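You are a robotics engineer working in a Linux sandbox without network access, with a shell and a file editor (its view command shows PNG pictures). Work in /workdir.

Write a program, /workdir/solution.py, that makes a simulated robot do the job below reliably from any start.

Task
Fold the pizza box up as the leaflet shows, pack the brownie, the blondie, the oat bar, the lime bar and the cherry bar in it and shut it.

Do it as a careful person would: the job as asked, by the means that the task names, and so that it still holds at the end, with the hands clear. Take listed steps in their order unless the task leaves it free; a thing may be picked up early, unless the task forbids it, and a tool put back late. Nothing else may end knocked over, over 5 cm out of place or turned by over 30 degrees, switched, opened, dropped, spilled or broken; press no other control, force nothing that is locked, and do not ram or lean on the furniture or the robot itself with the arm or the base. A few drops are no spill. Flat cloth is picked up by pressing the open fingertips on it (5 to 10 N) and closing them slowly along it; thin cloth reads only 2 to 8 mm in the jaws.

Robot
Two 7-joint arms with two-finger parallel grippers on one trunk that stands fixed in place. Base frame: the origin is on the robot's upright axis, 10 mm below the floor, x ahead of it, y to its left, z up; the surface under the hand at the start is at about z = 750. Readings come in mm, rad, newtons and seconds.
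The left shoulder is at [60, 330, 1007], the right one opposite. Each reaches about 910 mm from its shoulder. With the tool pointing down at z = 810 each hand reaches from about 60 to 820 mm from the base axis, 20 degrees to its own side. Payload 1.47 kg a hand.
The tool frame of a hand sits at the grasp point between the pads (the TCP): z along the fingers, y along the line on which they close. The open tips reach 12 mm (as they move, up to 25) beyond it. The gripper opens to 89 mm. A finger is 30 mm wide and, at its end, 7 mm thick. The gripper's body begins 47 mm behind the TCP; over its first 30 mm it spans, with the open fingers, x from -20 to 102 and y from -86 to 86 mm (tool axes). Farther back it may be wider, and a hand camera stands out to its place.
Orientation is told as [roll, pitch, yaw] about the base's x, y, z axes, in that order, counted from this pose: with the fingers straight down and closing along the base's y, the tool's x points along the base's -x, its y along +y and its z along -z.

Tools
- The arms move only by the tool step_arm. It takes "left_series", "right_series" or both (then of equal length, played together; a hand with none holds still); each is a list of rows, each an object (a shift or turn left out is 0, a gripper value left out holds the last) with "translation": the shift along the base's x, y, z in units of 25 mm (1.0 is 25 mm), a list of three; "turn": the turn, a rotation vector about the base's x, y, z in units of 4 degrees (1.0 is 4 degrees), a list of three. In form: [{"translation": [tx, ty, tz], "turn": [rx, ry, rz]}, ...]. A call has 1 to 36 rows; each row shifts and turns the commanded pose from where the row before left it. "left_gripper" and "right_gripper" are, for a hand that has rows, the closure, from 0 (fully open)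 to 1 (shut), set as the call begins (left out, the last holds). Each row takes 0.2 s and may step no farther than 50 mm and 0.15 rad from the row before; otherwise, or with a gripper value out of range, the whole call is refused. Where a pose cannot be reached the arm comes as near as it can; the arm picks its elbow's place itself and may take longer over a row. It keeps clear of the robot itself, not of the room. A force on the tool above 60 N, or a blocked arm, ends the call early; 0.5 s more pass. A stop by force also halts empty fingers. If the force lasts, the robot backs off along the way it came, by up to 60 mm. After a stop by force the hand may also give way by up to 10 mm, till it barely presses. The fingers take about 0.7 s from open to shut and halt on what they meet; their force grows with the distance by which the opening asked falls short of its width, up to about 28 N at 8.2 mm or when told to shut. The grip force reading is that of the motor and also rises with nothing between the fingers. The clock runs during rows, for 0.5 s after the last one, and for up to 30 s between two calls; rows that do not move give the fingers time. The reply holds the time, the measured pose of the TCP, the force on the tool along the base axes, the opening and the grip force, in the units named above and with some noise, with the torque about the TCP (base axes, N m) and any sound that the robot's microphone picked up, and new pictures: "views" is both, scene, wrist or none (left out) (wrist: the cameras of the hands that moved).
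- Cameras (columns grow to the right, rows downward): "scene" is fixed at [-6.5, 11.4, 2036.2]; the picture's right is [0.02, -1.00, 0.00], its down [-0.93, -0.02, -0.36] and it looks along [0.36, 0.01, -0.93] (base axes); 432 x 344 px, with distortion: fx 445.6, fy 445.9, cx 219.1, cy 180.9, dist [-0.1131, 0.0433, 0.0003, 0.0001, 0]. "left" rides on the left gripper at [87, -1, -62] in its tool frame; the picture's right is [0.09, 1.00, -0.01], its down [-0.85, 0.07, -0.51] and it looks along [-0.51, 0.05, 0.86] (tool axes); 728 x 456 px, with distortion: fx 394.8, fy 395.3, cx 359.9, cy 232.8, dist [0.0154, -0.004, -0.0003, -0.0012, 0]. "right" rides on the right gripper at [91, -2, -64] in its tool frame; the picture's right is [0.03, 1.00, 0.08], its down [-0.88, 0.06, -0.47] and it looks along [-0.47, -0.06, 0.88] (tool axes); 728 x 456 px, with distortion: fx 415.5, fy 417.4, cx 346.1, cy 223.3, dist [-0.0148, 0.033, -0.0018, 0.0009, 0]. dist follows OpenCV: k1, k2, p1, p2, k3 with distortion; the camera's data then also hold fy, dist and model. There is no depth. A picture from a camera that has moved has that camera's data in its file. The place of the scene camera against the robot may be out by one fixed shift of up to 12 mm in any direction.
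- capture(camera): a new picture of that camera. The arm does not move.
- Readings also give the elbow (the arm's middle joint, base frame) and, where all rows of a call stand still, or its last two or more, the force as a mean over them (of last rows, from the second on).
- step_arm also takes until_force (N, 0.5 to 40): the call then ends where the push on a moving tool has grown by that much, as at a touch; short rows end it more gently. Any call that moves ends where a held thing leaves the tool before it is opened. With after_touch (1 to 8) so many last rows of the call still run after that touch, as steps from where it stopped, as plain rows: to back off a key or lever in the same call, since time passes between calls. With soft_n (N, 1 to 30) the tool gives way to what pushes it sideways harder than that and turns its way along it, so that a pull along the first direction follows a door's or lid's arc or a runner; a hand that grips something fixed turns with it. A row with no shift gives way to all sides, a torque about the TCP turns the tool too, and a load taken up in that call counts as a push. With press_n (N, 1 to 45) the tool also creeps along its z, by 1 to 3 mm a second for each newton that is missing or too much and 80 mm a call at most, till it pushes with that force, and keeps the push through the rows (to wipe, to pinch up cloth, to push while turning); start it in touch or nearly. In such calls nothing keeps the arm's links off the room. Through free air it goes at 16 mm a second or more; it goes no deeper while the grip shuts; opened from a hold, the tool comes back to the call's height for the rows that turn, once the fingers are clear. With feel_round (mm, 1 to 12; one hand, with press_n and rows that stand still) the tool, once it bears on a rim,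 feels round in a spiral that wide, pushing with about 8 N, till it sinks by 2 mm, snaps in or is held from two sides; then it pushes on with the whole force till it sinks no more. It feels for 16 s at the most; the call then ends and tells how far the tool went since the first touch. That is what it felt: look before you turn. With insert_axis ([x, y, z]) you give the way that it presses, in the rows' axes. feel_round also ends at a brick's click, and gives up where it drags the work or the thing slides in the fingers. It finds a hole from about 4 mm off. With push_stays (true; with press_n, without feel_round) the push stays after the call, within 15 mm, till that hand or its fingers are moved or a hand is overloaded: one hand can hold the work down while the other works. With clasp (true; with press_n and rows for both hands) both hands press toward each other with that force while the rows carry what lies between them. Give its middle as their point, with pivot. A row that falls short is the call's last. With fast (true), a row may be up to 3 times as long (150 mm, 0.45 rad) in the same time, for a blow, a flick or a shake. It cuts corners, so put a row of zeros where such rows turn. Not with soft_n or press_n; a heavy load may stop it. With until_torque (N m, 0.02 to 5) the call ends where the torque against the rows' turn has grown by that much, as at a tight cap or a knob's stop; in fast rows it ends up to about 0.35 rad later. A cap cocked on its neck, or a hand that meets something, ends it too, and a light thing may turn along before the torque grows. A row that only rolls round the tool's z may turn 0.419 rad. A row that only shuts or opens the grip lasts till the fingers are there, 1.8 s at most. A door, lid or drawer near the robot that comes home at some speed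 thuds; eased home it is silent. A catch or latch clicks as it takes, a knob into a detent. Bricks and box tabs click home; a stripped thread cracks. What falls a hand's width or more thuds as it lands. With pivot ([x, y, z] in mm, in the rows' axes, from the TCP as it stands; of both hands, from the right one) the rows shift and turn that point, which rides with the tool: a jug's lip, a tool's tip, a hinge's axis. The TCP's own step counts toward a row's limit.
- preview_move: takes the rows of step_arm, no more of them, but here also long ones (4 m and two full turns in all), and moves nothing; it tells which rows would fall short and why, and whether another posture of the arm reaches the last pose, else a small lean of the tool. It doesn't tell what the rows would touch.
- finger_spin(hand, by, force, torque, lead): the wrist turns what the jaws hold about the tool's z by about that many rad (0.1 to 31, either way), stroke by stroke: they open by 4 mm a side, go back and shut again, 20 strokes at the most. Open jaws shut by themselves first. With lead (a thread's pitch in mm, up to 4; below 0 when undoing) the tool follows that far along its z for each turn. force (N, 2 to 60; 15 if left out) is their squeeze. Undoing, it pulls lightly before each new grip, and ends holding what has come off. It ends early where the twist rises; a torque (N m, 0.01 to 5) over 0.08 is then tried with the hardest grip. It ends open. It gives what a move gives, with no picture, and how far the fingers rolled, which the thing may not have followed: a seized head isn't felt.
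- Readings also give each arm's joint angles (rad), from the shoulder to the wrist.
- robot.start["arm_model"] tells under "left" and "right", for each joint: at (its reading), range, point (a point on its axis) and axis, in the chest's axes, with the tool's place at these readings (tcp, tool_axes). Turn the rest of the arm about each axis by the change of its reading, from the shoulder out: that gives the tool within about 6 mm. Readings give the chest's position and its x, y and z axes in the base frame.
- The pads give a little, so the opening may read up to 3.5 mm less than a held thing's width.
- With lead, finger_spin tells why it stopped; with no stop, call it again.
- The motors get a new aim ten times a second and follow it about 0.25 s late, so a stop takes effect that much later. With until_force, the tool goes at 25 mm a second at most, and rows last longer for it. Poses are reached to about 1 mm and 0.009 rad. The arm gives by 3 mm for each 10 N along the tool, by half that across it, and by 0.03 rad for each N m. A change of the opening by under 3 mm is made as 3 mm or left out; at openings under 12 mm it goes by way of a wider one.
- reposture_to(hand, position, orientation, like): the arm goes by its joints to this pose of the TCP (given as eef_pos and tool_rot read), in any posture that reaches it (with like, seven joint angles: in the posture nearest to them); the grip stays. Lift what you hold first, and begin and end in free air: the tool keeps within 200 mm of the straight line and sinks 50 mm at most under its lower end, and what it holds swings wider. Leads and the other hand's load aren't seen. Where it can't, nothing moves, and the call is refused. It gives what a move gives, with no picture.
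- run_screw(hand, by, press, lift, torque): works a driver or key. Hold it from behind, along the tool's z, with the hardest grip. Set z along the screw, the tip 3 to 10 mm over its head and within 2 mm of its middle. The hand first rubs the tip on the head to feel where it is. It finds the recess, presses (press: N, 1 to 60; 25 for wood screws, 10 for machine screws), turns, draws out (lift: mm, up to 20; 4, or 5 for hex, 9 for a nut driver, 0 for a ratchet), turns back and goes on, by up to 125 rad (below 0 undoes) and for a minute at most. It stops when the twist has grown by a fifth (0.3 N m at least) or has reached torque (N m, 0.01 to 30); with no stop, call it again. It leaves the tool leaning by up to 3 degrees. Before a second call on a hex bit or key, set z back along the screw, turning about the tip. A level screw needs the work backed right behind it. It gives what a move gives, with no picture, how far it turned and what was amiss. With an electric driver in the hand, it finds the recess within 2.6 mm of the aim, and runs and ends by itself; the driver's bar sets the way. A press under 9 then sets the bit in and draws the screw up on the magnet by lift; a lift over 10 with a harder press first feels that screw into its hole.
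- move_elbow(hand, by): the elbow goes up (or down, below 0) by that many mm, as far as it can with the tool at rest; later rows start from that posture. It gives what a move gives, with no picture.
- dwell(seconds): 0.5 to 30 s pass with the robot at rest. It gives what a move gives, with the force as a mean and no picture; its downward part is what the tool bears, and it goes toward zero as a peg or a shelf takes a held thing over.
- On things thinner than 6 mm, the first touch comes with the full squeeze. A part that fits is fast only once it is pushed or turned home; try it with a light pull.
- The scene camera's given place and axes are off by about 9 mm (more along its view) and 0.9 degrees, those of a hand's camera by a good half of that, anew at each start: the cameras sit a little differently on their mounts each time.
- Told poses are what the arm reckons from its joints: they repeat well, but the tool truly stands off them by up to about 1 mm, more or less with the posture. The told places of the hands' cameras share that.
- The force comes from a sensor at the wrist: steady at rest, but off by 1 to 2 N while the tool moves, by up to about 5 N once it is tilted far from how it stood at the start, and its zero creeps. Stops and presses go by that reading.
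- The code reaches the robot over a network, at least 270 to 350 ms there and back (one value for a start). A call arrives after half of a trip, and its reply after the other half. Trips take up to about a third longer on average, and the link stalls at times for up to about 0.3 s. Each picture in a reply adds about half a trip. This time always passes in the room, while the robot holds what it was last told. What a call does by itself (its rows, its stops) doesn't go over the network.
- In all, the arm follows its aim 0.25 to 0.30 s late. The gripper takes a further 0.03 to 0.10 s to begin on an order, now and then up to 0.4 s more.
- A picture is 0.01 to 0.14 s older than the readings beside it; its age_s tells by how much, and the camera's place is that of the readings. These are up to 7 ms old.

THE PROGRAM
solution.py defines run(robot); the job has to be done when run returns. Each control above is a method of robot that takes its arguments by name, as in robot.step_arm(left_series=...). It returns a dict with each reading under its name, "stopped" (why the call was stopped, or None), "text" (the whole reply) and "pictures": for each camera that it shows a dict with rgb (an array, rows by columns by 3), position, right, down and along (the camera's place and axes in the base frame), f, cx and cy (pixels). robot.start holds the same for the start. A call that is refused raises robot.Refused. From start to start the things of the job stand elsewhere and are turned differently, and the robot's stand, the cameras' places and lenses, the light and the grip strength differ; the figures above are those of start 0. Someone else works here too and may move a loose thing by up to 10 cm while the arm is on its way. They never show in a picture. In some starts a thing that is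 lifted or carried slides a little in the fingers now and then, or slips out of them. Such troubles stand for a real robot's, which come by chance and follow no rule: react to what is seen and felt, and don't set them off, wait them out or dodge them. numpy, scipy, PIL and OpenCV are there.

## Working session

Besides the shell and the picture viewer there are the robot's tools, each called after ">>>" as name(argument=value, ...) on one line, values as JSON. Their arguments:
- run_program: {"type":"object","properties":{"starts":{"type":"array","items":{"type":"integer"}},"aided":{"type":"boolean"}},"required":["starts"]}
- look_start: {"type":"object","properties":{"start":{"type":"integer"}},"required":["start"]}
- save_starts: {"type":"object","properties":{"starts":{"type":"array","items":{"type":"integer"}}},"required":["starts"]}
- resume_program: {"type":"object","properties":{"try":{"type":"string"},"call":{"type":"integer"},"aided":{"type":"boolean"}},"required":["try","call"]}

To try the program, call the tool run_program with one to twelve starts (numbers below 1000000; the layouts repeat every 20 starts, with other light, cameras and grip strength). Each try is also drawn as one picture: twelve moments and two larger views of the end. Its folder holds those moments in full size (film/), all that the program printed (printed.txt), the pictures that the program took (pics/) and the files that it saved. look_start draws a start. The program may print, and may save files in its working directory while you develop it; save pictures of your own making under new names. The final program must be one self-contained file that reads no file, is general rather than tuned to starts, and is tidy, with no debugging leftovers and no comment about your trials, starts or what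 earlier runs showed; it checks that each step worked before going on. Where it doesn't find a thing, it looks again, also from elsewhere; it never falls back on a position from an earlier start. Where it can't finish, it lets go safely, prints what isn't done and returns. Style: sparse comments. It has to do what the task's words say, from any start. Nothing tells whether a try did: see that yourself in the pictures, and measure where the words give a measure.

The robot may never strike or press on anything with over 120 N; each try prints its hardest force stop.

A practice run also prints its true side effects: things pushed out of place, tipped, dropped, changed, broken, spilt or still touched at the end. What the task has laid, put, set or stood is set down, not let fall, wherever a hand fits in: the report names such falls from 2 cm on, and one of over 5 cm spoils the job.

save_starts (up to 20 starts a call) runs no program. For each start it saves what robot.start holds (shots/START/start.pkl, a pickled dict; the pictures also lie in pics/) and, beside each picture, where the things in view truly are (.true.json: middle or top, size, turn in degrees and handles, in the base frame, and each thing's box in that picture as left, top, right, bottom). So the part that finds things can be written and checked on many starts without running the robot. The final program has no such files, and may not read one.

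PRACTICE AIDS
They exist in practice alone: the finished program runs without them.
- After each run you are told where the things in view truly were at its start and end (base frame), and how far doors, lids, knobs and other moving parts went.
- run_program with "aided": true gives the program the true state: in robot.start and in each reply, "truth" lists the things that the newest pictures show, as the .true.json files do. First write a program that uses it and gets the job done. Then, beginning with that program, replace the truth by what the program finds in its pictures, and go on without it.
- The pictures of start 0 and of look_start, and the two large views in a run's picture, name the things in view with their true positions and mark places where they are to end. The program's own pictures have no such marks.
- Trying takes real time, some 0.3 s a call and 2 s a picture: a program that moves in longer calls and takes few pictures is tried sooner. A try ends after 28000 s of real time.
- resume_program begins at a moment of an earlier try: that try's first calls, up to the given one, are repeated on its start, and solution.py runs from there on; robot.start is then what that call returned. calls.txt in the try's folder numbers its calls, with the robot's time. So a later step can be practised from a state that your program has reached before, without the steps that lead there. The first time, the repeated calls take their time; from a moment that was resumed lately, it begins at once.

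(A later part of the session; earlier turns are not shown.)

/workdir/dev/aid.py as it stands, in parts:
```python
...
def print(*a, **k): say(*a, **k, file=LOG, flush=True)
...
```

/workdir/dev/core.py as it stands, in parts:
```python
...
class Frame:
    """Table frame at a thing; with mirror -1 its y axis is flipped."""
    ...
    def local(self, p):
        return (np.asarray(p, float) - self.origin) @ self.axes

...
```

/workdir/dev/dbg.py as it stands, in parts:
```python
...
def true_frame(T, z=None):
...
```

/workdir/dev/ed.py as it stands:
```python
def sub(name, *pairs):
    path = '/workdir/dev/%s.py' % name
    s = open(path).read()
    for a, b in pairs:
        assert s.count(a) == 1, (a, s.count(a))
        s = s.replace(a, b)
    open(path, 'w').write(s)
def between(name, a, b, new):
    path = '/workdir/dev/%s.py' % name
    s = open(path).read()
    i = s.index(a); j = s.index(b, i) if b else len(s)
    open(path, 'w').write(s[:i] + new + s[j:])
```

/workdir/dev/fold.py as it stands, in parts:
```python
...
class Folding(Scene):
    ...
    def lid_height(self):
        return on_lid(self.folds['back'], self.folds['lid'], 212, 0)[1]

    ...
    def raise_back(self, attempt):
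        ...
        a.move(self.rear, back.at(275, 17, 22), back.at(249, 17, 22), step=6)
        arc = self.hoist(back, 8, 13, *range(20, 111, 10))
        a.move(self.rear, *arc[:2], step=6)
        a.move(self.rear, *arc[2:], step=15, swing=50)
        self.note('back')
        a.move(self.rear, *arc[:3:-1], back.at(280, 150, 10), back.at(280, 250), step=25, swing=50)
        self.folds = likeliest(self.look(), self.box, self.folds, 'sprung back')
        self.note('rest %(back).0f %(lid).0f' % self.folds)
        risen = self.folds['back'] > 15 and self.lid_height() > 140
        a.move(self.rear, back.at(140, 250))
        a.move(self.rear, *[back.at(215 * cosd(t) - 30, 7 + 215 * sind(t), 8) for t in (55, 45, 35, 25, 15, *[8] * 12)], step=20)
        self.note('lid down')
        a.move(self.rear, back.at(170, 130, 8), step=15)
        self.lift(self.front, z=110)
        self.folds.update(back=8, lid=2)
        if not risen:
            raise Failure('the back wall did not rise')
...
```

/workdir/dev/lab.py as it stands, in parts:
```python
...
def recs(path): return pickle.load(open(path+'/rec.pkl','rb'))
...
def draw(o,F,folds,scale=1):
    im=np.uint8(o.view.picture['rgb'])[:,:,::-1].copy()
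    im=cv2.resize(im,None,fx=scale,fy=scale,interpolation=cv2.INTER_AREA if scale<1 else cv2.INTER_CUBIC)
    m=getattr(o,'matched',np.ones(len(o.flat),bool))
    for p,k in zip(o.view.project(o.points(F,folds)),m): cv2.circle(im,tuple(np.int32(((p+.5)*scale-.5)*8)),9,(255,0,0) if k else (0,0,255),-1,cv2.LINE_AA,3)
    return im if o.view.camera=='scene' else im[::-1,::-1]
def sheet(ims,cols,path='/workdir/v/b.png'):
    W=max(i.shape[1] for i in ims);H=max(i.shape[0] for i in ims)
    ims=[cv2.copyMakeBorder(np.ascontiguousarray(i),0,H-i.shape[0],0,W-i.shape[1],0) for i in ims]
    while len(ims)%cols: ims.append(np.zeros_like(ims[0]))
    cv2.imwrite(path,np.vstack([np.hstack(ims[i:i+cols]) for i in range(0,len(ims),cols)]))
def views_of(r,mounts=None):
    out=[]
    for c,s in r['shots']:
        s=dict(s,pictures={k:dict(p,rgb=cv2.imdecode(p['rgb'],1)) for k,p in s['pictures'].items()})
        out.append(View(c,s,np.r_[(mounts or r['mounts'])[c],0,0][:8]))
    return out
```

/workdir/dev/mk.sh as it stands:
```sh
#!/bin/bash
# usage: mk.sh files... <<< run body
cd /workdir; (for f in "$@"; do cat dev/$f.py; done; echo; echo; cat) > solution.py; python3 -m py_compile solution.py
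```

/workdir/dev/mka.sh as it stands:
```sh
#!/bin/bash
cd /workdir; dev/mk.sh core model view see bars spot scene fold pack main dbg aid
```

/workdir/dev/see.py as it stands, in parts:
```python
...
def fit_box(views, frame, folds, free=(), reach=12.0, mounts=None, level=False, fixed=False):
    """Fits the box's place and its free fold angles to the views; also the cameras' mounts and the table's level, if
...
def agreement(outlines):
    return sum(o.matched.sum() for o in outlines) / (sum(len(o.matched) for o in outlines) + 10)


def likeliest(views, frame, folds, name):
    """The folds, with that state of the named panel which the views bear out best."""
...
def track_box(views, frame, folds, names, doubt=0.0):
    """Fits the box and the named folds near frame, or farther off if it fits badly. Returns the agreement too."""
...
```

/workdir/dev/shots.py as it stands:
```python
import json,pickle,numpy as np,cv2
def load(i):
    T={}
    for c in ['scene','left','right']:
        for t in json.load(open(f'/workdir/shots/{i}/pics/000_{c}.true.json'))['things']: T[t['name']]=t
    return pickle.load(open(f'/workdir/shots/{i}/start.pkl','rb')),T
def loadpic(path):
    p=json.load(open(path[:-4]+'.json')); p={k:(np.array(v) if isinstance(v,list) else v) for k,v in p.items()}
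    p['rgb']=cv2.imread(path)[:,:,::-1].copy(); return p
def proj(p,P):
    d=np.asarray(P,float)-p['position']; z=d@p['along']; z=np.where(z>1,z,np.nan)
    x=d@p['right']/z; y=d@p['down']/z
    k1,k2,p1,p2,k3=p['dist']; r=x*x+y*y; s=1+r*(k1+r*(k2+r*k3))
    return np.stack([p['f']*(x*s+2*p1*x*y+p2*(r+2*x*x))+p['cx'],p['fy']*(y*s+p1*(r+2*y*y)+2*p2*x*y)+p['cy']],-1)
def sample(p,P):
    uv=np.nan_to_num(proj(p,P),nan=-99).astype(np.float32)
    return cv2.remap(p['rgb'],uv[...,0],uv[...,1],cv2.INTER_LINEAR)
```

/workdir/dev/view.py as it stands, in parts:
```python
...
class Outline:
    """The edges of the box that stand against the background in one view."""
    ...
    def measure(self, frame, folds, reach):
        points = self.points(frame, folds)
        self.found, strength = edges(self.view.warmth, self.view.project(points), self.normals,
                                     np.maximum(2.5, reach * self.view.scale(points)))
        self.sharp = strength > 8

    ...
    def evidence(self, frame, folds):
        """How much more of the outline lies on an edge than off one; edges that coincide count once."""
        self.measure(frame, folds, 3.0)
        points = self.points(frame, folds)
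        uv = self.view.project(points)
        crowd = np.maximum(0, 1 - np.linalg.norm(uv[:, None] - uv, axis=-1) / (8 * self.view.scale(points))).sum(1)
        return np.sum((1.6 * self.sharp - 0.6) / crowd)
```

```bash
cd /workdir && cat runs/124_start104/log.txt | cut -c1-200 | sed 's/  */ /g'
```

```text
crease_wings 
 L1 t=526 ok 0.86 moved 2.1 err [1.3 0.6] 0.1 Ls=91 Rs=91 Lbe=99 Rbe=94 Lw=24 Rw=10 nw:22 fw:8
 flat [-48.3 238.1 4.1] F[ 0 -2 39] [123.1 239.9 22.9] F[ 9 -2 3] Rw=50 
raise_back 
 L2 t=567 ok 0.75 moved 0.8 err [1.3 1.2] 0.1 fw=89 wt=94 iw=85 Rw=26
 reach 197.8 [ 23.4 -44.9 3.2] F[-2 2 41] [109.3 303.3 11.9] F[2 6 1] 
 wing up [ 23.4 -45. 3.2] F[-2 2 41] lid=15 Rw=31 
 L3 t=594 ok 0.48 moved 1.6 err [0.1 1.5] 0.2 bw=7 b:21 l:0
 reach 248.9 [ 24.5 -45.4 3.3] F[-2 2 40] [ 1.4 354.4 12.1] F[0 0 0] 
 back [ 24.5 -45.4 3.2] F[-2 2 40] bw=91 lid=24 fl=2 
 rest 36 8 [ 24.6 -45.5 3.2] F[-1 2 40] bw=35 
 lid down [ 24.6 -45.6 3.2] F[-1 1 40] [ 0. 288.8 35.3] F[0 0 0] lid=4 Rw=27 
fold_flap 
 L5 t=639 ok 0.84 moved 1.8 err [-0.8 1.7] -0.1 bw=5 b:7 l:2
 die [ -0.2 358.5 7.7] F[0 0 0] 
 stamped [ -1.4 191.8 4.2] F[ 0 2 38] [ -0.1 359.5 7.1] F[0 3 0] lid=1 fl=26 
 flap [ -1.5 191.7 4.2] F[ 0 3 38] [ -0.2 325.1 30.8] F[0 3 0] fl=96 
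 L6 t=682 ok 0.77 moved 3.2 err [-0.5 0.8] -0.5 bw=8 lid=4 fl=53 b:6 f:51 l:5
fold_wings 
 flat [-67.3 240.7 4.9] F[-1 2 7] [ 42.4 242.2 4.1] F[-6 1 45] lid=2 Lw=172 
 flat [-48.4 237.5 4.1] F[ 1 -2 42] [ 67.1 239.8 4.3] F[3 0 8] Lw=101 Rw=172 
 L7 t=761 ok 0.73 moved 4.5 err [0.7 1.5] 0.4 bw=10 lid=4 Rw=101 b:8 nw:102 fw:99 l:5
shut_lid 
 L8 t=785 ok 0.71 moved 1.7 err [1.2 0.2] 0.5 l:2 b:18
 nudged (array([ 0.8, -0.3]), np.float64(0.1))
 under [ -2.8 -100.4 46.4] F[-2 -1 22] [ 0.1 312. 29.2] F[0 0 0] 
 lid 50 [ -2.7 -100.5 46.3] F[-2 -1 22] bw=91 lid=49 
 ridge [ -1.9 -99.9 45.3] F[ 0 -1 3] [-1.5 86.9 52.4] F[ 0 1 15] lid=67 
 ridge [ -0.3 -116.7 51.8] F[0 1 0] [-1.6 87.8 51.5] F[ 1 0 38] Rbe=97 lid=71 
 nudged (array([0.5, 0.3]), np.float64(0.2))
 half [ -0.1 -105.1 59.6] F[ 1 -2 0] [-1.7 87.7 51.4] F[ 1 2 39] fl=86 
 in [ -0. -91.9 54.7] F[ 0 -2 0] [-1.8 87.8 51.4] F[ 1 3 39] fl=104 
 gape 6 [ -0.1 -95.5 52.8] F[ 0 -8 0] [-1.9 87.9 51.1] F[ 1 9 41] Rbe=95 lid=80 fl=101 
 away [-2. 87.3 50.1] F[ 2 5 38] Rbe=98 lid=85 fl=94 
 home [-2.1 86.3 50.4] F[ 2 9 44] Lbe=104 Rbe=103 lid=91 fl=89 
 off [ 0.1 85.4 70.2] F[0 0 0] Lbe=92 Rbe=92 bw=88 lid=94 fl=85 
 pressed [ 0.4 -53.9 45.8] F[0 0 0] 
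 L9 t=874 ok 0.79 moved 3.3 err [ 0.5 -1.4] 0.3 l:101 b:84
```

```bash
cd /workdir && grep -A12 "^shut_lid" runs/114_start104/log.txt | cut -c1-200 | sed 's/  */ /g' | tail -8; cat dev/show.py; cat dev/lab.py
```

```text
 ridge [ -1.6 -100.1 44.5] F[ 0 -2 3] [-0.9 85.5 52.8] F[-1 2 16] lid=67 
 ridge [ -0.6 -117.2 51. ] F[0 0 0] [-1.1 86.5 51.5] F[ 1 1 41] lid=72 
 half [ -0.2 -105.8 58. ] F[-1 -2 0] [-1.2 86.7 51.5] F[ 0 2 41] fl=84 
 in [ 0.3 -92.2 55.1] F[ 0 -2 0] [-1.2 87. 51.6] F[ 1 2 41] fl=103 
 gape 6 [ 0.1 -96.5 53.3] F[ 0 -7 0] [-1.2 86.6 50.9] F[ 2 9 40] lid=82 fl=99 
 away [-1.4 86.4 50.3] F[ 3 6 39] Rbe=98 lid=85 fl=94 
 home [-1.7 85.6 50.4] F[ 3 10 44] Lbe=104 Rbe=104 lid=91 fl=89 
 off [-0.8 83.7 70.5] F[0 0 0] Lbe=93 Rbe=93 bw=88 lid=94 fl=85 
# usage: show.py run:look[:cams] ... draws the outline at the TRUE folds (red = no edge there)
exec(open('/workdir/dev/lab.py').read())
def true_folds(r,mirror):
    T=r['T']; f=dict(r['folds'])
    m={'front':'front wall','top':'wall top','inner':'inner wall','back':'back wall','lid':'lid','flap':'lid flap'}
    for at,lr in zip(('near','far'),('left','right')[::mirror]):
        m.update({at+' side':lr+' side',at+' front ear':lr+' front ear',at+' back ear':lr+' back ear',at+' wing':lr+' lid wing'})
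    for k,v in m.items():
        if 'pizza box '+v in T: f[k]=T['pizza box '+v]['now']
    return f
if __name__=='__main__':
    ims=[]
    for a in sys.argv[1:]:
        run,i,*c=a.split(':'); r=recs('/workdir/runs/'+run)[int(i)]; G=true_frame(r['T'],r['box'][2]); f=true_folds(r,G.mirror)
        print(a,{k:round(v) for k,v in f.items() if abs(v-r['folds'][k])>3})
        for v in views_of(r):
            if v.camera[0] in (c[0] if c else 'lr'):
                o=Outline(v,G,f); o.measure(G,f,3.0); o.matched=o.sharp; ims.append(draw(o,G,f,0.8 if v.camera!='scene' else 1.06))
    sheet(ims,2)
import sys,pickle,glob,time; sys.path.insert(0,'/workdir/dev')
from shots import load
import os
for _f in ('core','dbg','model','view','see','bars','spot'):
    if os.path.exists(f'/workdir/dev/{_f}.py'): exec(compile(open(f'/workdir/dev/{_f}.py').read(),_f,'exec'))
def recs(path): return pickle.load(open(path+'/rec.pkl','rb'))
def tru(r): return {t['name']:t for t in r.get('truth') or []}
NAMES=('brownie','blondie','oat bar','lime bar','cherry bar')
def shot(i):
    s,T=load(i); F=true_frame(T); F.origin[2]-=.3; M=pickle.load(open('/workdir/dev/mounts.pkl','rb'))[i]
    for k in range(i%20,80,20):
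        for n,t in load(k)[1].items(): T.setdefault(n,t)
    return [View(c,s,np.r_[M[c],0,0][:8]) for c in ('left','right','scene')],F,T
def draw(o,F,folds,scale=1):
    im=np.uint8(o.view.picture['rgb'])[:,:,::-1].copy()
    im=cv2.resize(im,None,fx=scale,fy=scale,interpolation=cv2.INTER_AREA if scale<1 else cv2.INTER_CUBIC)
    m=getattr(o,'matched',np.ones(len(o.flat),bool))
    for p,k in zip(o.view.project(o.points(F,folds)),m): cv2.circle(im,tuple(np.int32(((p+.5)*scale-.5)*8)),9,(255,0,0) if k else (0,0,255),-1,cv2.LINE_AA,3)
    return im if o.view.camera=='scene' else im[::-1,::-1]
def sheet(ims,cols,path='/workdir/v/b.png'):
    W=max(i.shape[1] for i in ims);H=max(i.shape[0] for i in ims)
    ims=[cv2.copyMakeBorder(np.ascontiguousarray(i),0,H-i.shape[0],0,W-i.shape[1],0) for i in ims]
    while len(ims)%cols: ims.append(np.zeros_like(ims[0]))
    cv2.imwrite(path,np.vstack([np.hstack(ims[i:i+cols]) for i in range(0,len(ims),cols)]))
def views_of(r,mounts=None):
    out=[]
    for c,s in r['shots']:
        s=dict(s,pictures={k:dict(p,rgb=cv2.imdecode(p['rgb'],1)) for k,p in s['pictures'].items()})
        out.append(View(c,s,np.r_[(mounts or r['mounts'])[c],0,0][:8]))
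    return out
```

```bash
cd /workdir && python3 - <<'E'
exec(open('/workdir/dev/lab.py').read())
R=recs('runs/124_start104'); r=R[3]; V=views_of(r); F=Frame(*r['box']); ims=[]
print(r['folds'])
for f in (dict(r['folds'],back=7,lid=2), dict(r['folds'],back=21,lid=0)):
    for v in V[::2]:
        o=Outline(v,F,f); o.measure(F,f,3.0); o.matched=o.sharp; ims.append(draw(o,F,f,0.8 if v.camera!='scene' else 1.06))
sheet(ims,2)
for b,l in [(8,0)]+[(b,l) for b in range(0,25,3) for l in (0,8)]:
    f=dict(r['folds'],back=b,lid=l); print(b,l,[round(Outline(v,F,f).evidence(F,f)) for v in V],end='; ')
E
sed -n '/^class Outline/,/^def agreement/p' dev/view.py
```

```text
{'floor': 0, 'front': 90, 'top': 90, 'inner': 90, 'back': 8, 'lid': 0, 'flap': 0, 'near side': 92, 'near front ear': 90, 'near back ear': 95, 'near wing': np.float64(22.41487895880391), 'far side': 92, 'far front ear': 90, 'far back ear': 95, 'far wing': 34}
8 0 [37, -5, 112]; 0 0 [-23, -5, 64]; 0 8 [-6, -5, 113]; 3 0 [-18, -5, 108]; 3 8 [-1, -5, 112]; 6 0 [-10, -5, 112]; 6 8 [-9, -5, 106]; 9 0 [27, -5, 112]; 9 8 [-11, -5, 87]; 12 0 [-11, -5, 110]; 12 8 [-8, -5, 71]; 15 0 [-10, -5, 81]; 15 8 [-5, -5, 59]; 18 0 [-9, -5, 65]; 18 8 [0, -5, 56]; 21 0 [-5, -5, 53]; 21 8 [0, -5, 53]; 24 0 [0, -5, 55]; 24 8 [0, -5, 50]; class Outline:
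    """The edges of the box that stand against the background in one view."""

    def __init__(self, view, frame, folds, spacing=5.0):
        self.view = view
        self.mask = np.zeros(view.warmth.shape, np.uint8)
        parts = []
        for i, (spin, shift, panel) in enumerate(zip(*folded(*folds.items()), PANELS.values())):
            eye = (frame.local(view.position) - shift) @ spin
            face = CARD * (eye[2] > CARD / 2)
            corners = view.project(frame.world(lifted(panel[3], face) @ spin.T + shift))
            cv2.fillPoly(self.mask, [np.int32(corners * 8)], 255, shift=3)
            points, outward = rim(np.array(panel[3], float), spacing)
            rim_shows = (np.sum((eye[:2] - points) * outward, 1) > 0) & (outward @ spin[2, :2] > 0.6)
            parts.append(np.c_[points, np.where(rim_shows, CARD - face, face), lifted(outward, 0), np.full(len(points), i)])
        parts = np.vstack(parts)
        self.flat, self.panel = parts[:, :3], parts[:, 6].astype(int)
        points = self.points(frame, folds)
        uv = view.project(points)
        out, along = (view.project(self.points(frame, folds, d)) - uv for d in (parts[:, 3:6], np.cross((0, 0, 1), parts[:, 3:6])))
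        normals = unit(along[:, ::-1] * (1, -1))
        width = np.sum(out * normals, 1)
        self.normals = normals * np.sign(width)[:, None]
        covered = sample(self.mask, uv[:, None] + self.normals[:, None] * vec(2.5, 4)[:, None]).max(1) > 64
        glare = sample(view.rgb, uv[:, None] - 3 * self.normals[:, None])[:, 0, 2] > 235
        keep = view.shows(points) & ~covered & ~glare & (np.abs(width) > 0.15 * view.scale(points))
        self.flat, self.panel, self.normals = self.flat[keep], self.panel[keep], self.normals[keep]

    def points(self, frame, folds, off=0.0):
        spins, shifts = folded(*folds.items())
        return frame.world(np.einsum('nij,nj->ni', spins[self.panel], self.flat + off) + shifts[self.panel])

    def measure(self, frame, folds, reach):
        points = self.points(frame, folds)
        self.found, strength = edges(self.view.warmth, self.view.project(points), self.normals,
                                     np.maximum(2.5, reach * self.view.scale(points)))
        self.sharp = strength > 8

    def misses(self, frame, folds):
        return np.sum((self.view.project(self.points(frame, folds)) - self.found) * self.normals, 1)

    def evidence(self, frame, folds):
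        """How much more of the outline lies on an edge than off one; edges that coincide count once."""
        self.measure(frame, folds, 3.0)
        points = self.points(frame, folds)
        uv = self.view.project(points)
        crowd = np.maximum(0, 1 - np.linalg.norm(uv[:, None] - uv, axis=-1) / (8 * self.view.scale(points))).sum(1)
        return np.sum((1.6 * self.sharp - 0.6) / crowd)
```

View /workdir/v/b.png

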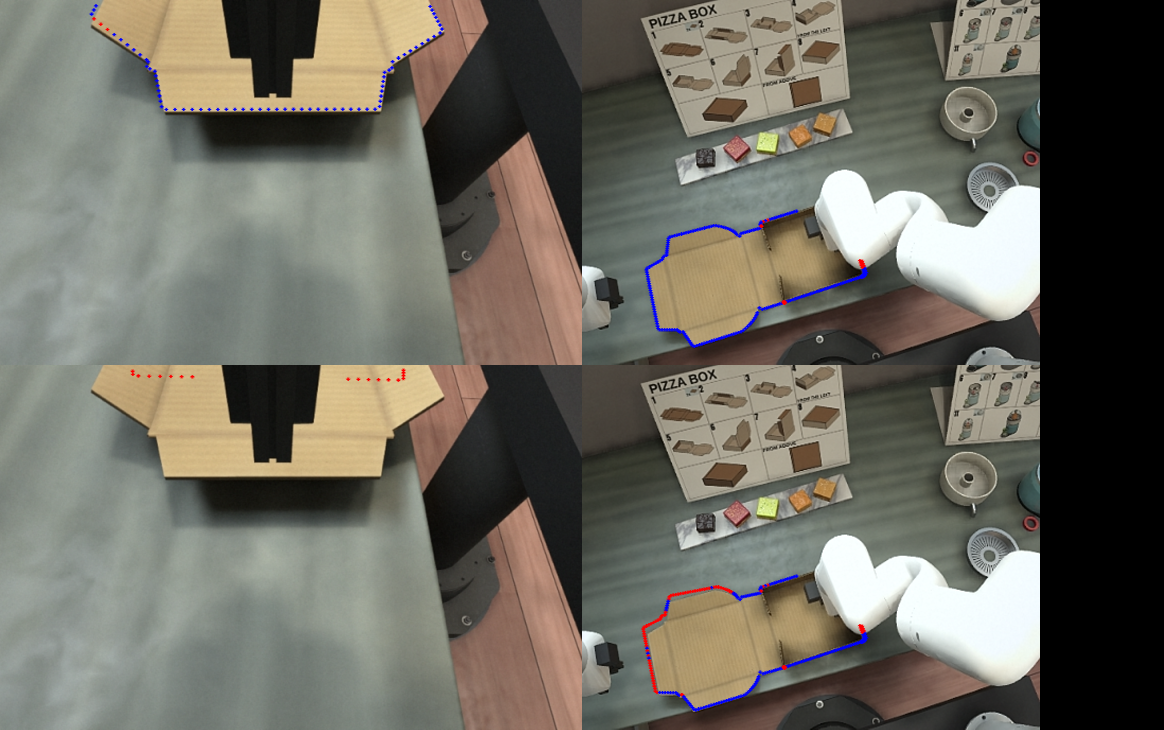

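```bash
cd /workdir && sed -n '/^def agreement/,$p' dev/view.py; python3 - <<'E'
exec(open('/workdir/dev/lab.py').read())
R=recs('runs/124_start104'); r=R[3]; V=views_of(r); F=Frame(*r['box']); f=r['folds']
for k in range(2):
    f=likeliest(V,F,f,'back'); print('lik',f['back'],f['lid'])
    F,f,o=fit_box(V,F,f,['back','lid'],12.); print('fit',f['back'],f['lid'],F.origin,agreement(o),[len(x.flat) for x in o])
E
```

```text
lik 8 0
fit 17.522037895807014 0.0 [420.5 -42.8 739.8] 0.4920212765957447 [65, 46, 255]
lik 9 0
fit 20.721614653232372 0.0 [420.5 -42.9 739.8] 0.48257372654155495 [63, 46, 254]
```

```bash
cd /workdir && grep -n "^def fit_box" -A48 dev/see.py
```

```text
60:def fit_box(views, frame, folds, free=(), reach=12.0, mounts=None, level=False, fixed=False):
61-    """Fits the box's place and its free fold angles to the views; also the cameras' mounts and the table's level, if
62-    asked. Returns the frame, the folds and the outlines, with the points marked that lie on an edge."""
63-    cameras, angles = sorted(mounts or ()), slice(4, 4 + len(free))
64-
65-    def unpack(x):
66-        for camera, mount in zip(cameras, x[angles.stop:].reshape(-1, len(AS_GIVEN))):
67-            mounts[camera] = mount
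68-        for view in views if mounts else ():
69-            view.correct(mounts[view.camera])
70-        return Frame(*x[:4], frame.mirror), {**folds, **dict(zip(free, x[angles]))}
71-
72-    def residuals(x, scale):
73-        state = unpack(x)
74-        misses = np.concatenate([o.misses(*state)[o.sharp] for o in outlines])
75-        return np.r_[misses / np.hypot(misses, scale), (x - prior) / spread]
76-
77-    prior = np.r_[frame.origin, frame.yaw, [folds.get(name, 0) for name in free], np.tile(AS_GIVEN, len(cameras))]
78-    spread = np.r_[100, 100, 40 if level else 0.01, 40, [25] * len(free), MOUNT_SPREAD * len(cameras)]
79-    if fixed:
80-        spread[:4] = 0.01
81-    x = np.concatenate([prior[:angles.stop]] + [mounts[camera] for camera in cameras])
82-    for span in (reach, reach, reach * 0.6, reach * 0.3, 2.0):
83-        state = unpack(x)
84-        outlines = [Outline(view, *state) for view in views]
85-        for outline in outlines:
86-            outline.measure(*state, span)
87-        x = least_squares(residuals, x, args=(span * 0.5,), method='lm', ftol=1e-4).x
88-        x[angles] = np.clip(x[angles], np.maximum(prior[angles] - 15, 0), prior[angles] + 15)
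89-    state = unpack(x)
90-    for outline in outlines:
91-        outline.matched = outline.sharp & (np.abs(outline.misses(*state)) < 2)
92-    return *state, outlines
93-
94-
95-def agreement(outlines):
96-    return sum(o.matched.sum() for o in outlines) / (sum(len(o.matched) for o in outlines) + 10)
97-
98-
99-def likeliest(views, frame, folds, name):
100-    """The folds, with that state of the named panel which the views bear out best."""
101-    def merit(option):
102-        state = {**folds, **option}
103-        return (sum(Outline(view, frame, state).evidence(frame, state) for view in views)
104-                - sum(abs(angle - folds[name]) for name, angle in option.items()) / 40)
105-
106-    names, states = STATES.get(name, ([name], product(range(0, 111, 10))))
107-    return {**folds, **max([{}] + [dict(zip(names, state)) for state in states], key=merit)}
108-
```

```bash
cd /workdir && cat dev/t_track.py; cp dev/see.py dev/old_see2.py; python3 - <<'E'
import sys; sys.path.insert(0,'dev')
from ed import *
sub('see',
 ("        return np.r_[misses / np.hypot(misses, scale), (x - prior) / spread]\n",
  "        return np.r_[misses / np.hypot(misses, scale), (x - prior) / spread, 2 * np.minimum(x[angles], 0)]\n"))
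sub('fold', ("self.lid_height() > 140", "self.lid_height() > 105"))
E
python3 - <<'E'
exec(open('/workdir/dev/lab.py').read())
R=recs('runs/124_start104')
for i in (3,5,6,7,8,9):
    r=R[i]; V=views_of(r); F=Frame(*r['box']); f=r['folds']
    F,f,m=track_box(V,F,f,r['free']); G=true_frame(r['T'],F.origin[2]); print(i,round(f['back'],1),round(f['lid'],1),round(m,2),G.local(F.origin))
E
```

```text
exec(open('/workdir/dev/t_edge.py').read().replace("\nif __name__=='__main__'","\nif False"))
if len(sys.argv)>2: exec(open(sys.argv[2]).read())
def flipped(r,f):
    n=r['free']; g=dict(r['folds'])
    for k in n:
        if 'side' in k:
            up=f[k]>50; g[k]=14 if up else 93
            for e in ('front','back'): g[k.split()[0]+' '+e+' ear']=0 if up else -43
        if 'wing' in k: g[k]=14 if f[k]>50 else 101
        if k=='flap': g[k]=0
        if k=='front': g.update(dict(front=30,top=40,inner=65) if f[k]>70 else dict(front=90,top=90,inner=90))
        if k in ('back','lid') and r['stage']=='shut_lid': g.update(dict(back=54,lid=58) if f[k]>70 else dict(back=88,lid=94))
    return g
def job(p):
    R=recs(p); out=[]; FF=tfolds(R,R[-1]['box'][4])
    for i,(r,f) in enumerate(zip(R,FF)):
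        if 'free' not in r: continue
        G=true_frame(r['T'],r['box'][2])
        if G is None: continue
        prior=dict(r['folds'])
        if r['stage']!='shut_lid' and prior['lid']>45 or r['stage']=='shut_lid' and prior['lid']>45 and prior['lid']!=94 and f['lid']<45: prior.update(back=f['back'],lid=f['lid'])
        if sys.argv[1]=='flip':
            g=flipped(dict(r,folds=prior),f)
            if g==prior: continue
            prior=g
        t=time.time()
        b,g,m=track_box(views_of(r),Frame(*r['box']),prior,tuple('lid' if n=='back' and r['stage']=='shut_lid' else n for n in r['free']))
        e=G.local(b.origin)[:2]
        out.append((p[14:],i,r['stage'],m,e,b.yaw-G.yaw,{k:(round(g[k]),round(f[k])) for k in tuple(r['free'])+('lid',)*('back' in r['free'])},time.time()-t))
    return out
if __name__=='__main__':
    with Pool(2) as P: D=sum(P.map(job,[p for p in sorted(glob.glob('/workdir/runs/1??_start*')) if os.path.exists(p+'/rec.pkl') and p[14:17] in os.environ.get('RUNS','101 102') and p.endswith(os.environ.get('ONLY',''))],1),[])
    E=np.array([np.linalg.norm(d[4]) for d in D]); M=np.array([d[3] for d in D])
    print(len(D),'pos err 50/90/98',np.percentile(E,(50,90,98)),'yaw 90',np.percentile([abs(d[5]) for d in D],90).round(2),'match 2/10/50',np.percentile(M*100,(2,10,50)),'time',np.mean([d[7] for d in D]).round(2))
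    for d in D:
        if np.linalg.norm(d[4])>4 or any(abs(a-b)>12 for a,b in d[6].values()) or d[3]<.4: print(d[0],d[1],d[2],'%.2f'%d[3],d[4],{k:v for k,v in d[6].items() if abs(v[0]-v[1])>12})
3 8.4 0.0 0.8 [0.1 1.4 0. ]
5 6.7 2.2 0.84 [-0.8  1.7  0. ]
6 6.3 5.1 0.77 [-0.5  0.8  0. ]
7 8.1 5.2 0.73 [0.7 1.5 0. ]
8 17.1 1.9 0.74 [0.9 0.1 0. ]
9 84.4 101.1 0.79 [ 0.5 -1.4  0. ]
```

```bash
cd /workdir; time RUNS="112 114" timeout 570 python3 dev/t_track.py same 2>&1 | cut -c1-160 | tail -25
```

```text
350 pos err 50/90/98 [1.  2.  3.3] yaw 90 0.41 match 2/10/50 [57.2 64.7 76.6] time 1.4
112_start13 9 fold_sides 0.74 [0.1 0.2] {'far side': (93, 20)}
112_start13 24 fold_wings 0.76 [-0.6  1. ] {'near wing': (101, 18)}
112_start21 12 fold_sides 0.74 [-0.7 -0. ] {'far side': (93, 16)}
112_start21 30 fold_wings 0.69 [-0.4  1.3] {'near wing': (109, 19), 'far wing': (109, 18)}
112_start32 33 pack_bar 0.85 [ 0.9 -4.6] {}
112_start42 9 fold_sides 0.74 [0.4 0.4] {'far side': (101, 22)}
112_start42 23 fold_flap 0.75 [ 1.3 -1.9] {'flap': (40, 54)}
112_start42 24 fold_wings 0.63 [-0.2 -1.9] {'near wing': (110, 57), 'far wing': (110, 19)}
112_start5 9 fold_sides 0.82 [-0.2 -0. ] {'far side': (95, 19)}
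112_start5 22 fold_wings 0.60 [-0.6  1. ] {'near wing': (101, 16)}
112_start5 23 fold_wings 0.65 [-0.6  0.9] {'near wing': (101, 16)}
112_start59 9 fold_sides 0.72 [-0.2  0.5] {'far side': (94, 21)}
112_start59 27 fold_wings 0.67 [-0.7  1.9] {'near wing': (100, 24), 'far wing': (101, 20)}
114_start101 9 fold_sides 0.75 [0.  1.4] {'far side': (93, 20)}
114_start101 22 fold_wings 0.59 [-0.1  1.8] {'near wing': (107, 13)}
114_start104 9 fold_sides 0.69 [-0.3  0.6] {'far side': (93, 17)}
114_start106 9 fold_sides 0.77 [-0.6  0.2] {'far side': (91, 20)}
114_start106 14 lock_front 0.68 [-0.2  4.4] {}
114_start106 24 fold_wings 0.70 [0.1 0.7] {'near wing': (102, 24)}
real	4m22.401s
user	8m4.721s
sys	0m0.885s
```

```bash
cd /workdir && echo 'def run(robot): dev_run(Dev(robot), tries=4)' | dev/mka.sh; python3 -c "import ast;ast.parse(open('solution.py').read())"
```

```text
(no output)
```

>>> run_program(starts=[21,5,12,32], aided=true)

```text
start 21: the program ran to its end; ended at 1349 s after 690 calls; force stops 0; side effects: none; picture: runs/125_start21/film.png
truly, at the start (base frame, mm): pizza box middle [460.0, -171.0, 744.0], turned 29.0 degrees; brownie middle [628.0, -67.0, 766.0], turned 58.0 degrees; pizza box inside top [459.0, -169.0, 745.0], turned 29.0 degrees; blondie middle [602.0, 72.0, 765.0], turned 26.0 degrees; oat bar middle [655.0, -141.0, 765.0], turned 152.0 degrees; lime bar middle [612.0, 2.0, 766.0], turned 169.0 degrees; cherry bar middle [575.0, 146.0, 766.0], turned 109.0 degrees; pizza box right lid wing middle [438.0, 79.0, 744.0], turned to 0.0 degrees (shut 90.0, open 0.0); pizza box lid flap middle [300.0, 121.0, 744.0], turned to 0.0 degrees (shut 90.0, open 0.0); pizza box lid middle [351.0, 28.0, 744.0], turned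 to 0.0 degrees (shut 90.0, open 0.0); pizza box left side middle [362.0, -224.0, 744.0], turned to 0.0 degrees (shut 90.0, open 0.0); pizza box back wall middle [404.0, -69.0, 744.0], turned to -0.0 degrees (shut 90.0, open 0.0); pizza box right back ear middle [501.0, -17.0, 744.0], turned to 0.0 degrees (shut 90.0, open 0.0); pizza box front wall middle [515.0, -272.0, 744.0], turned to -0.0 degrees (shut 90.0, open 0.0); pizza box left back ear middle [307.0, -123.0, 744.0], turned to 0.0 degrees (shut 90.0, open 0.0); pizza box left front ear middle [419.0, -327.0, 744.0], turned to -0.0 degrees (shut 90.0, open 0.0)
truly, at the end (base frame, mm): pizza box inside top [373.0, -110.0, 745.0], turned 3.0 degrees; pizza box wall top middle [378.0, -200.0, 792.0], turned to 94.4 degrees (shut 90.0, open 0.0); pizza box front wall middle [378.0, -203.0, 768.0], turned to 89.4 degrees (shut 90.0, open 0.0); pizza box inner wall middle [378.0, -196.0, 768.0], turned to 84.7 degrees (shut 90.0, open 0.0); pizza box lid flap middle [378.0, -192.0, 766.0], turned to 85.1 degrees (shut 90.0, open 0.0); pizza box lid middle [373.0, -105.0, 789.0], turned to 94.6 degrees (shut 90.0, open 0.0); pizza box left lid wing middle [294.0, -111.0, 770.0], turned to 100.7 degrees (shut 90.0, open 0.0); pizza box right lid wing middle [451.0, -103.0, 770.0], turned to 100.6 degrees (shut 90.0, open 0.0); pizza box left side middle [287.0, -116.0, 768.0], turned to 91.1 degrees (shut 90.0, open 0.0); pizza box right side middle [459.0, -107.0, 768.0], turned to 91.5 degrees (shut 90.0, open 0.0); pizza box back wall middle [368.0, -19.0, 768.0], turned to 87.6 degrees (shut 90.0, open 0.0); pulp strainer middle [399.0, -541.0, 755.0], turned -63.0 degrees; marble slab middle [614.0, 9.0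, 749.0], turned -76.0 degrees
truly, parts that move: pizza box right lid wing turns from 90 (shut) to 0 (open) degrees: 0 at the start, 0 to 172 on the way, 100.6 at the end; pizza box lid flap turns from 90 (shut) to 0 (open) degrees: 0 at the start, 0 to 103.8 on the way, 85.1 at the end; pizza box lid turns from 90 (shut) to 0 (open) degrees: 0 at the start, -0.6 to 94.6 on the way, 94.6 at the end; pizza box left side turns from 90 (shut) to 0 (open) degrees: 0 at the start, 0 to 161.4 on the way, 91.1 at the end; pizza box back wall turns from 90 (shut) to 0 (open) degrees: -0 at the start, -0.2 to 90.8 on the way, 87.6 at the end; pizza box right back ear turns from 90 (shut) to 0 (open) degrees: 0 at the start, -78.9 to 169.5 on the way, 90.6 at the end; pizza box front wall turns from 90 (shut) to 0 (open) degrees: -0 at the start, -0.2 to 91.3 on the way, 89.4 at the end; pizza box left back ear turns from 90 (shut) to 0 (open) degrees: 0 at the start, -78.9 to 172 on the way, 90.6 at the end
FAILED fold_sides 0 Failure('the far side stands at 7 degrees')
DONE

start 5: the program ran to its end; ended at 1252 s after 618 calls; force stops 0; side effects: none; picture: runs/125_start5/film.png
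truly, at the start (base frame, mm): pizza box middle [408.0, -58.0, 739.0], turned 2.0 degrees; brownie middle [610.0, 66.0, 762.0], turned 61.0 degrees; pizza box inside top [408.0, -56.0, 741.0], turned 2.0 degrees; blondie middle [625.0, 136.0, 761.0], turned -109.0 degrees; oat bar middle [617.0, -12.0, 762.0], turned 44.0 degrees; lime bar middle [610.0, -92.0, 761.0], turned -44.0 degrees; cherry bar middle [609.0, -167.0, 761.0], turned 113.0 degrees; pizza box right front ear middle [522.0, -172.0, 739.0], turned to -0.0 degrees (shut 90.0, open 0.0); pizza box inner wall middle [413.0, -228.0, 739.0], turned to 0.0 degrees (shut 90.0, open 0.0); pizza box lid middle [402.0, 169.0, 739.0], turned to 0.0 degrees (shut 90.0, open 0.0); pizza box wall top middle [412.0, -201.0, 739.0], turned to -0.0 degrees (shut 90.0, open 0.0); pizza box right lid wing middle [503.0, 174.0, 739.0], turned to 0.0 degrees (shut 90.0, open 0.0); pizza box front wall middle [411.0, -173.0, 739.0], turned to -0.0 degrees (shut 90.0, open 0.0); pizza box back wall middle [405.0, 58.0, 739.0], turned to -0.0 degrees (shut 90.0, open 0.0); pizza box lid flap middle [399.0, 274.0, 739.0], turned to 0.0 degrees (shut 90.0, open 0.0); pizza box right back ear middle [515.0, 61.0, 739.0], turned to 0.0 degrees (shut 90.0, open 0.0)
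truly, at the end (base frame, mm): pizza box middle [397.0, -47.0, 739.0], turned 2.0 degrees; pizza box inside top [397.0, -45.0, 741.0], turned 2.0 degrees; pizza box wall top middle [400.0, -135.0, 787.0], turned to 94.9 degrees (shut 90.0, open 0.0); pizza box front wall middle [400.0, -138.0, 763.0], turned to 89.5 degrees (shut 90.0, open 0.0); pizza box inner wall middle [400.0, -132.0, 763.0], turned to 85.0 degrees (shut 90.0, open 0.0); pizza box lid flap middle [400.0, -127.0, 761.0], turned to 84.2 degrees (shut 90.0, open 0.0); pizza box lid middle [396.0, -40.0, 784.0], turned to 94.6 degrees (shut 90.0, open 0.0); pizza box left lid wing middle [318.0, -45.0, 765.0], turned to 100.5 degrees (shut 90.0, open 0.0); pizza box left side middle [311.0, -50.0, 763.0], turned to 90.7 degrees (shut 90.0, open 0.0); pizza box right lid wing middle [475.0, -39.0, 765.0], turned to 100.3 degrees (shut 90.0, open 0.0); pizza box right side middle [482.0, -43.0, 763.0], turned to 91.5 degrees (shut 90.0, open 0.0); pizza box back wall middle [393.0, 46.0, 763.0], turned to 87.6 degrees (shut 90.0, open 0.0); marble slab middle [617.0, -17.0, 744.0], turned -91.0 degrees; box leaflet middle [803.0, -53.0, 870.0], turned -94.0 degrees
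truly, parts that move: pizza box right front ear turns from 90 (shut) to 0 (open) degrees: -0 at the start, -78.9 to 171 on the way, 89.6 at the end; pizza box inner wall turns from 90 (shut) to 0 (open) degrees: 0 at the start, 0 to 106 on the way, 85 at the end; pizza box lid turns from 90 (shut) to 0 (open) degrees: 0 at the start, -1 to 94.6 on the way, 94.6 at the end; pizza box wall top turns from 90 (shut) to 0 (open) degrees: -0 at the start, -0 to 96.7 on the way, 94.9 at the end; pizza box right lid wing turns from 90 (shut) to 0 (open) degrees: 0 at the start, 0 to 171.8 on the way, 100.3 at the end; pizza box front wall turns from 90 (shut) to 0 (open) degrees: -0 at the start, -0 to 91.3 on the way, 89.5 at the end; pizza box back wall turns from 90 (shut) to 0 (open) degrees: -0 at the start, -0.2 to 90.8 on the way, 87.6 at the end; pizza box lid flap turns from 90 (shut) to 0 (open) degrees: 0 at the start, 0 to 98.7 on the way, 84.2 at the end
DONE

start 12: the program ran to its end; ended at 1220 s after 607 calls; force stops 0; side effects: none; picture: runs/125_start12/film.png
truly, at the start (base frame, mm): pizza box middle [392.0, -59.0, 735.0], turned 177.0 degrees; brownie middle [580.0, 125.0, 757.0], turned 120.0 degrees; pizza box inside top [391.0, -60.0, 737.0], turned 177.0 degrees; blondie middle [631.0, -26.0, 757.0], turned -138.0 degrees; oat bar middle [608.0, 39.0, 756.0], turned -92.0 degrees; lime bar middle [553.0, 210.0, 757.0], turned 129.0 degrees; cherry bar middle [652.0, -105.0, 757.0], turned -38.0 degrees; pizza box inner wall middle [401.0, 111.0, 735.0], turned to 0.0 degrees (shut 90.0, open 0.0); pizza box wall top middle [399.0, 84.0, 735.0], turned to -0.0 degrees (shut 90.0, open 0.0); pizza box front wall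 middle [398.0, 57.0, 735.0], turned to -0.0 degrees (shut 90.0, open 0.0); pizza box back wall middle [385.0, -174.0, 735.0], turned to -0.0 degrees (shut 90.0, open 0.0); pizza box left back ear middle [495.0, -180.0, 735.0], turned to 0.0 degrees (shut 90.0, open 0.0); pizza box left front ear middle [508.0, 53.0, 735.0], turned to -0.0 degrees (shut 90.0, open 0.0); pizza box left side middle [502.0, -65.0, 735.0], turned to 0.0 degrees (shut 90.0, open 0.0); pizza box right front ear middle [288.0, 65.0, 735.0], turned to -0.0 degrees (shut 90.0, open 0.0); pizza box lid middle [379.0, -285.0, 735.0], turned to 0.0 degrees (shut 90.0, open 0.0)
truly, at the end (base frame, mm): pizza box inside top [381.0, 38.0, 737.0], turned -177.0 degrees; pizza box wall top middle [377.0, 128.0, 783.0], turned to 93.4 degrees (shut 90.0, open 0.0); pizza box front wall middle [377.0, 132.0, 759.0], turned to 89.4 degrees (shut 90.0, open 0.0); pizza box inner wall middle [377.0, 124.0, 759.0], turned to 85.8 degrees (shut 90.0, open 0.0); pizza box lid flap middle [377.0, 120.0, 757.0], turned to 85.0 degrees (shut 90.0, open 0.0); pizza box lid middle [381.0, 33.0, 780.0], turned to 94.6 degrees (shut 90.0, open 0.0); pizza box left lid wing middle [460.0, 39.0, 761.0], turned to 100.1 degrees (shut 90.0, open 0.0); pizza box left side middle [467.0, 44.0, 759.0], turned to 91.5 degrees (shut 90.0, open 0.0); pizza box right lid wing middle [303.0, 32.0, 761.0], turned to 100.3 degrees (shut 90.0, open 0.0); pizza box right side middle [295.0, 36.0, 759.0], turned to 91.5 degrees (shut 90.0, open 0.0); pizza box back wall middle [385.0, -53.0, 759.0], turned to 87.6 degrees (shut 90.0, open 0.0); marble slab middle [613.0, 40.0, 740.0], turned -74.0 degrees
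truly, parts that move: pizza box inner wall turns from 90 (shut) to 0 (open) degrees: 0 at the start, 0 to 109.2 on the way, 85.8 at the end; pizza box wall top turns from 90 (shut) to 0 (open) degrees: -0 at the start, -0 to 95.3 on the way, 93.4 at the end; pizza box front wall turns from 90 (shut) to 0 (open) degrees: -0 at the start, -0 to 91.3 on the way, 89.4 at the end; pizza box back wall turns from 90 (shut) to 0 (open) degrees: -0 at the start, -0.2 to 90.8 on the way, 87.6 at the end; pizza box left back ear turns from 90 (shut) to 0 (open) degrees: 0 at the start, -78.9 to 172 on the way, 90 at the end; pizza box left front ear turns from 90 (shut) to 0 (open) degrees: -0 at the start, -78.9 to 172 on the way, 89.6 at the end; pizza box left side turns from 90 (shut) to 0 (open) degrees: 0 at the start, 0 to 161.7 on the way, 91.5 at the end; pizza box right front ear turns from 90 (shut) to 0 (open) degrees: -0 at the start, -78.9 to 169.8 on the way, 89.6 at the end
DONE

start 32: the program ran to its end; ended at 1262 s after 640 calls; force stops 0; side effects: none; picture: runs/125_start32/film.png
truly, at the start (base frame, mm): pizza box middle [392.0, -59.0, 735.0], turned 177.0 degrees; brownie middle [580.0, 125.0, 757.0], turned 120.0 degrees; pizza box inside top [391.0, -60.0, 737.0], turned 177.0 degrees; blondie middle [631.0, -26.0, 757.0], turned -138.0 degrees; oat bar middle [608.0, 39.0, 756.0], turned -92.0 degrees; lime bar middle [553.0, 210.0, 757.0], turned 129.0 degrees; cherry bar middle [652.0, -105.0, 757.0], turned -38.0 degrees; pizza box back wall middle [385.0, -174.0, 735.0], turned to -0.0 degrees (shut 90.0, open 0.0); pizza box left back ear middle [495.0, -180.0, 735.0], turned to 0.0 degrees (shut 90.0, open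 0.0); pizza box lid middle [379.0, -285.0, 735.0], turned to 0.0 degrees (shut 90.0, open 0.0); pizza box left lid wing middle [479.0, -293.0, 735.0], turned to 0.0 degrees (shut 90.0, open 0.0); pizza box left side middle [502.0, -65.0, 735.0], turned to 0.0 degrees (shut 90.0, open 0.0); pizza box right back ear middle [275.0, -168.0, 735.0], turned to 0.0 degrees (shut 90.0, open 0.0); pizza box right lid wing middle [278.0, -282.0, 735.0], turned to 0.0 degrees (shut 90.0, open 0.0); pizza box inner wall middle [401.0, 111.0, 735.0], turned to 0.0 degrees (shut 90.0, open 0.0); pizza box wall top middle [399.0, 84.0, 735.0], turned to -0.0 degrees (shut 90.0, open 0.0)
truly, at the end (base frame, mm): pizza box middle [382.0, 17.0, 735.0], turned -178.0 degrees; pizza box inside top [382.0, 16.0, 737.0], turned -178.0 degrees; pizza box wall top middle [378.0, 106.0, 783.0], turned to 94.1 degrees (shut 90.0, open 0.0); pizza box front wall middle [378.0, 109.0, 759.0], turned to 89.4 degrees (shut 90.0, open 0.0); pizza box inner wall middle [378.0, 102.0, 759.0], turned to 85.0 degrees (shut 90.0, open 0.0); pizza box lid flap middle [379.0, 97.0, 757.0], turned to 85.1 degrees (shut 90.0, open 0.0); pizza box lid middle [382.0, 10.0, 780.0], turned to 94.6 degrees (shut 90.0, open 0.0); pizza box right lid wing middle [303.0, 10.0, 761.0], turned to 100.3 degrees (shut 90.0, open 0.0); pizza box left lid wing middle [460.0, 16.0, 761.0], turned to 99.9 degrees (shut 90.0, open 0.0); pizza box left side middle [467.0, 20.0, 759.0], turned to 91.5 degrees (shut 90.0, open 0.0); pizza box right side middle [296.0, 14.0, 759.0], turned to 91.0 degrees (shut 90.0, open 0.0); pizza box back wall middle [385.0, -75.0, 759.0], turned to 87.6 degrees (shut 90.0, open 0.0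); marble slab middle [613.0, 40.0, 740.0], turned -74.0 degrees; pulp strainer middle [414.0, -527.0, 747.0], turned -133.0 degrees
truly, parts that move: pizza box back wall turns from 90 (shut) to 0 (open) degrees: -0 at the start, -0.2 to 90.8 on the way, 87.6 at the end; pizza box left back ear turns from 90 (shut) to 0 (open) degrees: 0 at the start, -78.9 to 171.3 on the way, 89.5 at the end; pizza box lid turns from 90 (shut) to 0 (open) degrees: 0 at the start, -0.5 to 94.6 on the way, 94.6 at the end; pizza box left lid wing turns from 90 (shut) to 0 (open) degrees: 0 at the start, 0 to 171.6 on the way, 99.9 at the end; pizza box left side turns from 90 (shut) to 0 (open) degrees: 0 at the start, 0 to 161.6 on the way, 91.5 at the end; pizza box right back ear turns from 90 (shut) to 0 (open) degrees: 0 at the start, -78.9 to 172 on the way, 89.5 at the end; pizza box right lid wing turns from 90 (shut) to 0 (open) degrees: 0 at the start, 0 to 172 on the way, 100.3 at the end; pizza box inner wall turns from 90 (shut) to 0 (open) degrees: 0 at the start, 0 to 108.4 on the way, 85 at the end
DONE
```

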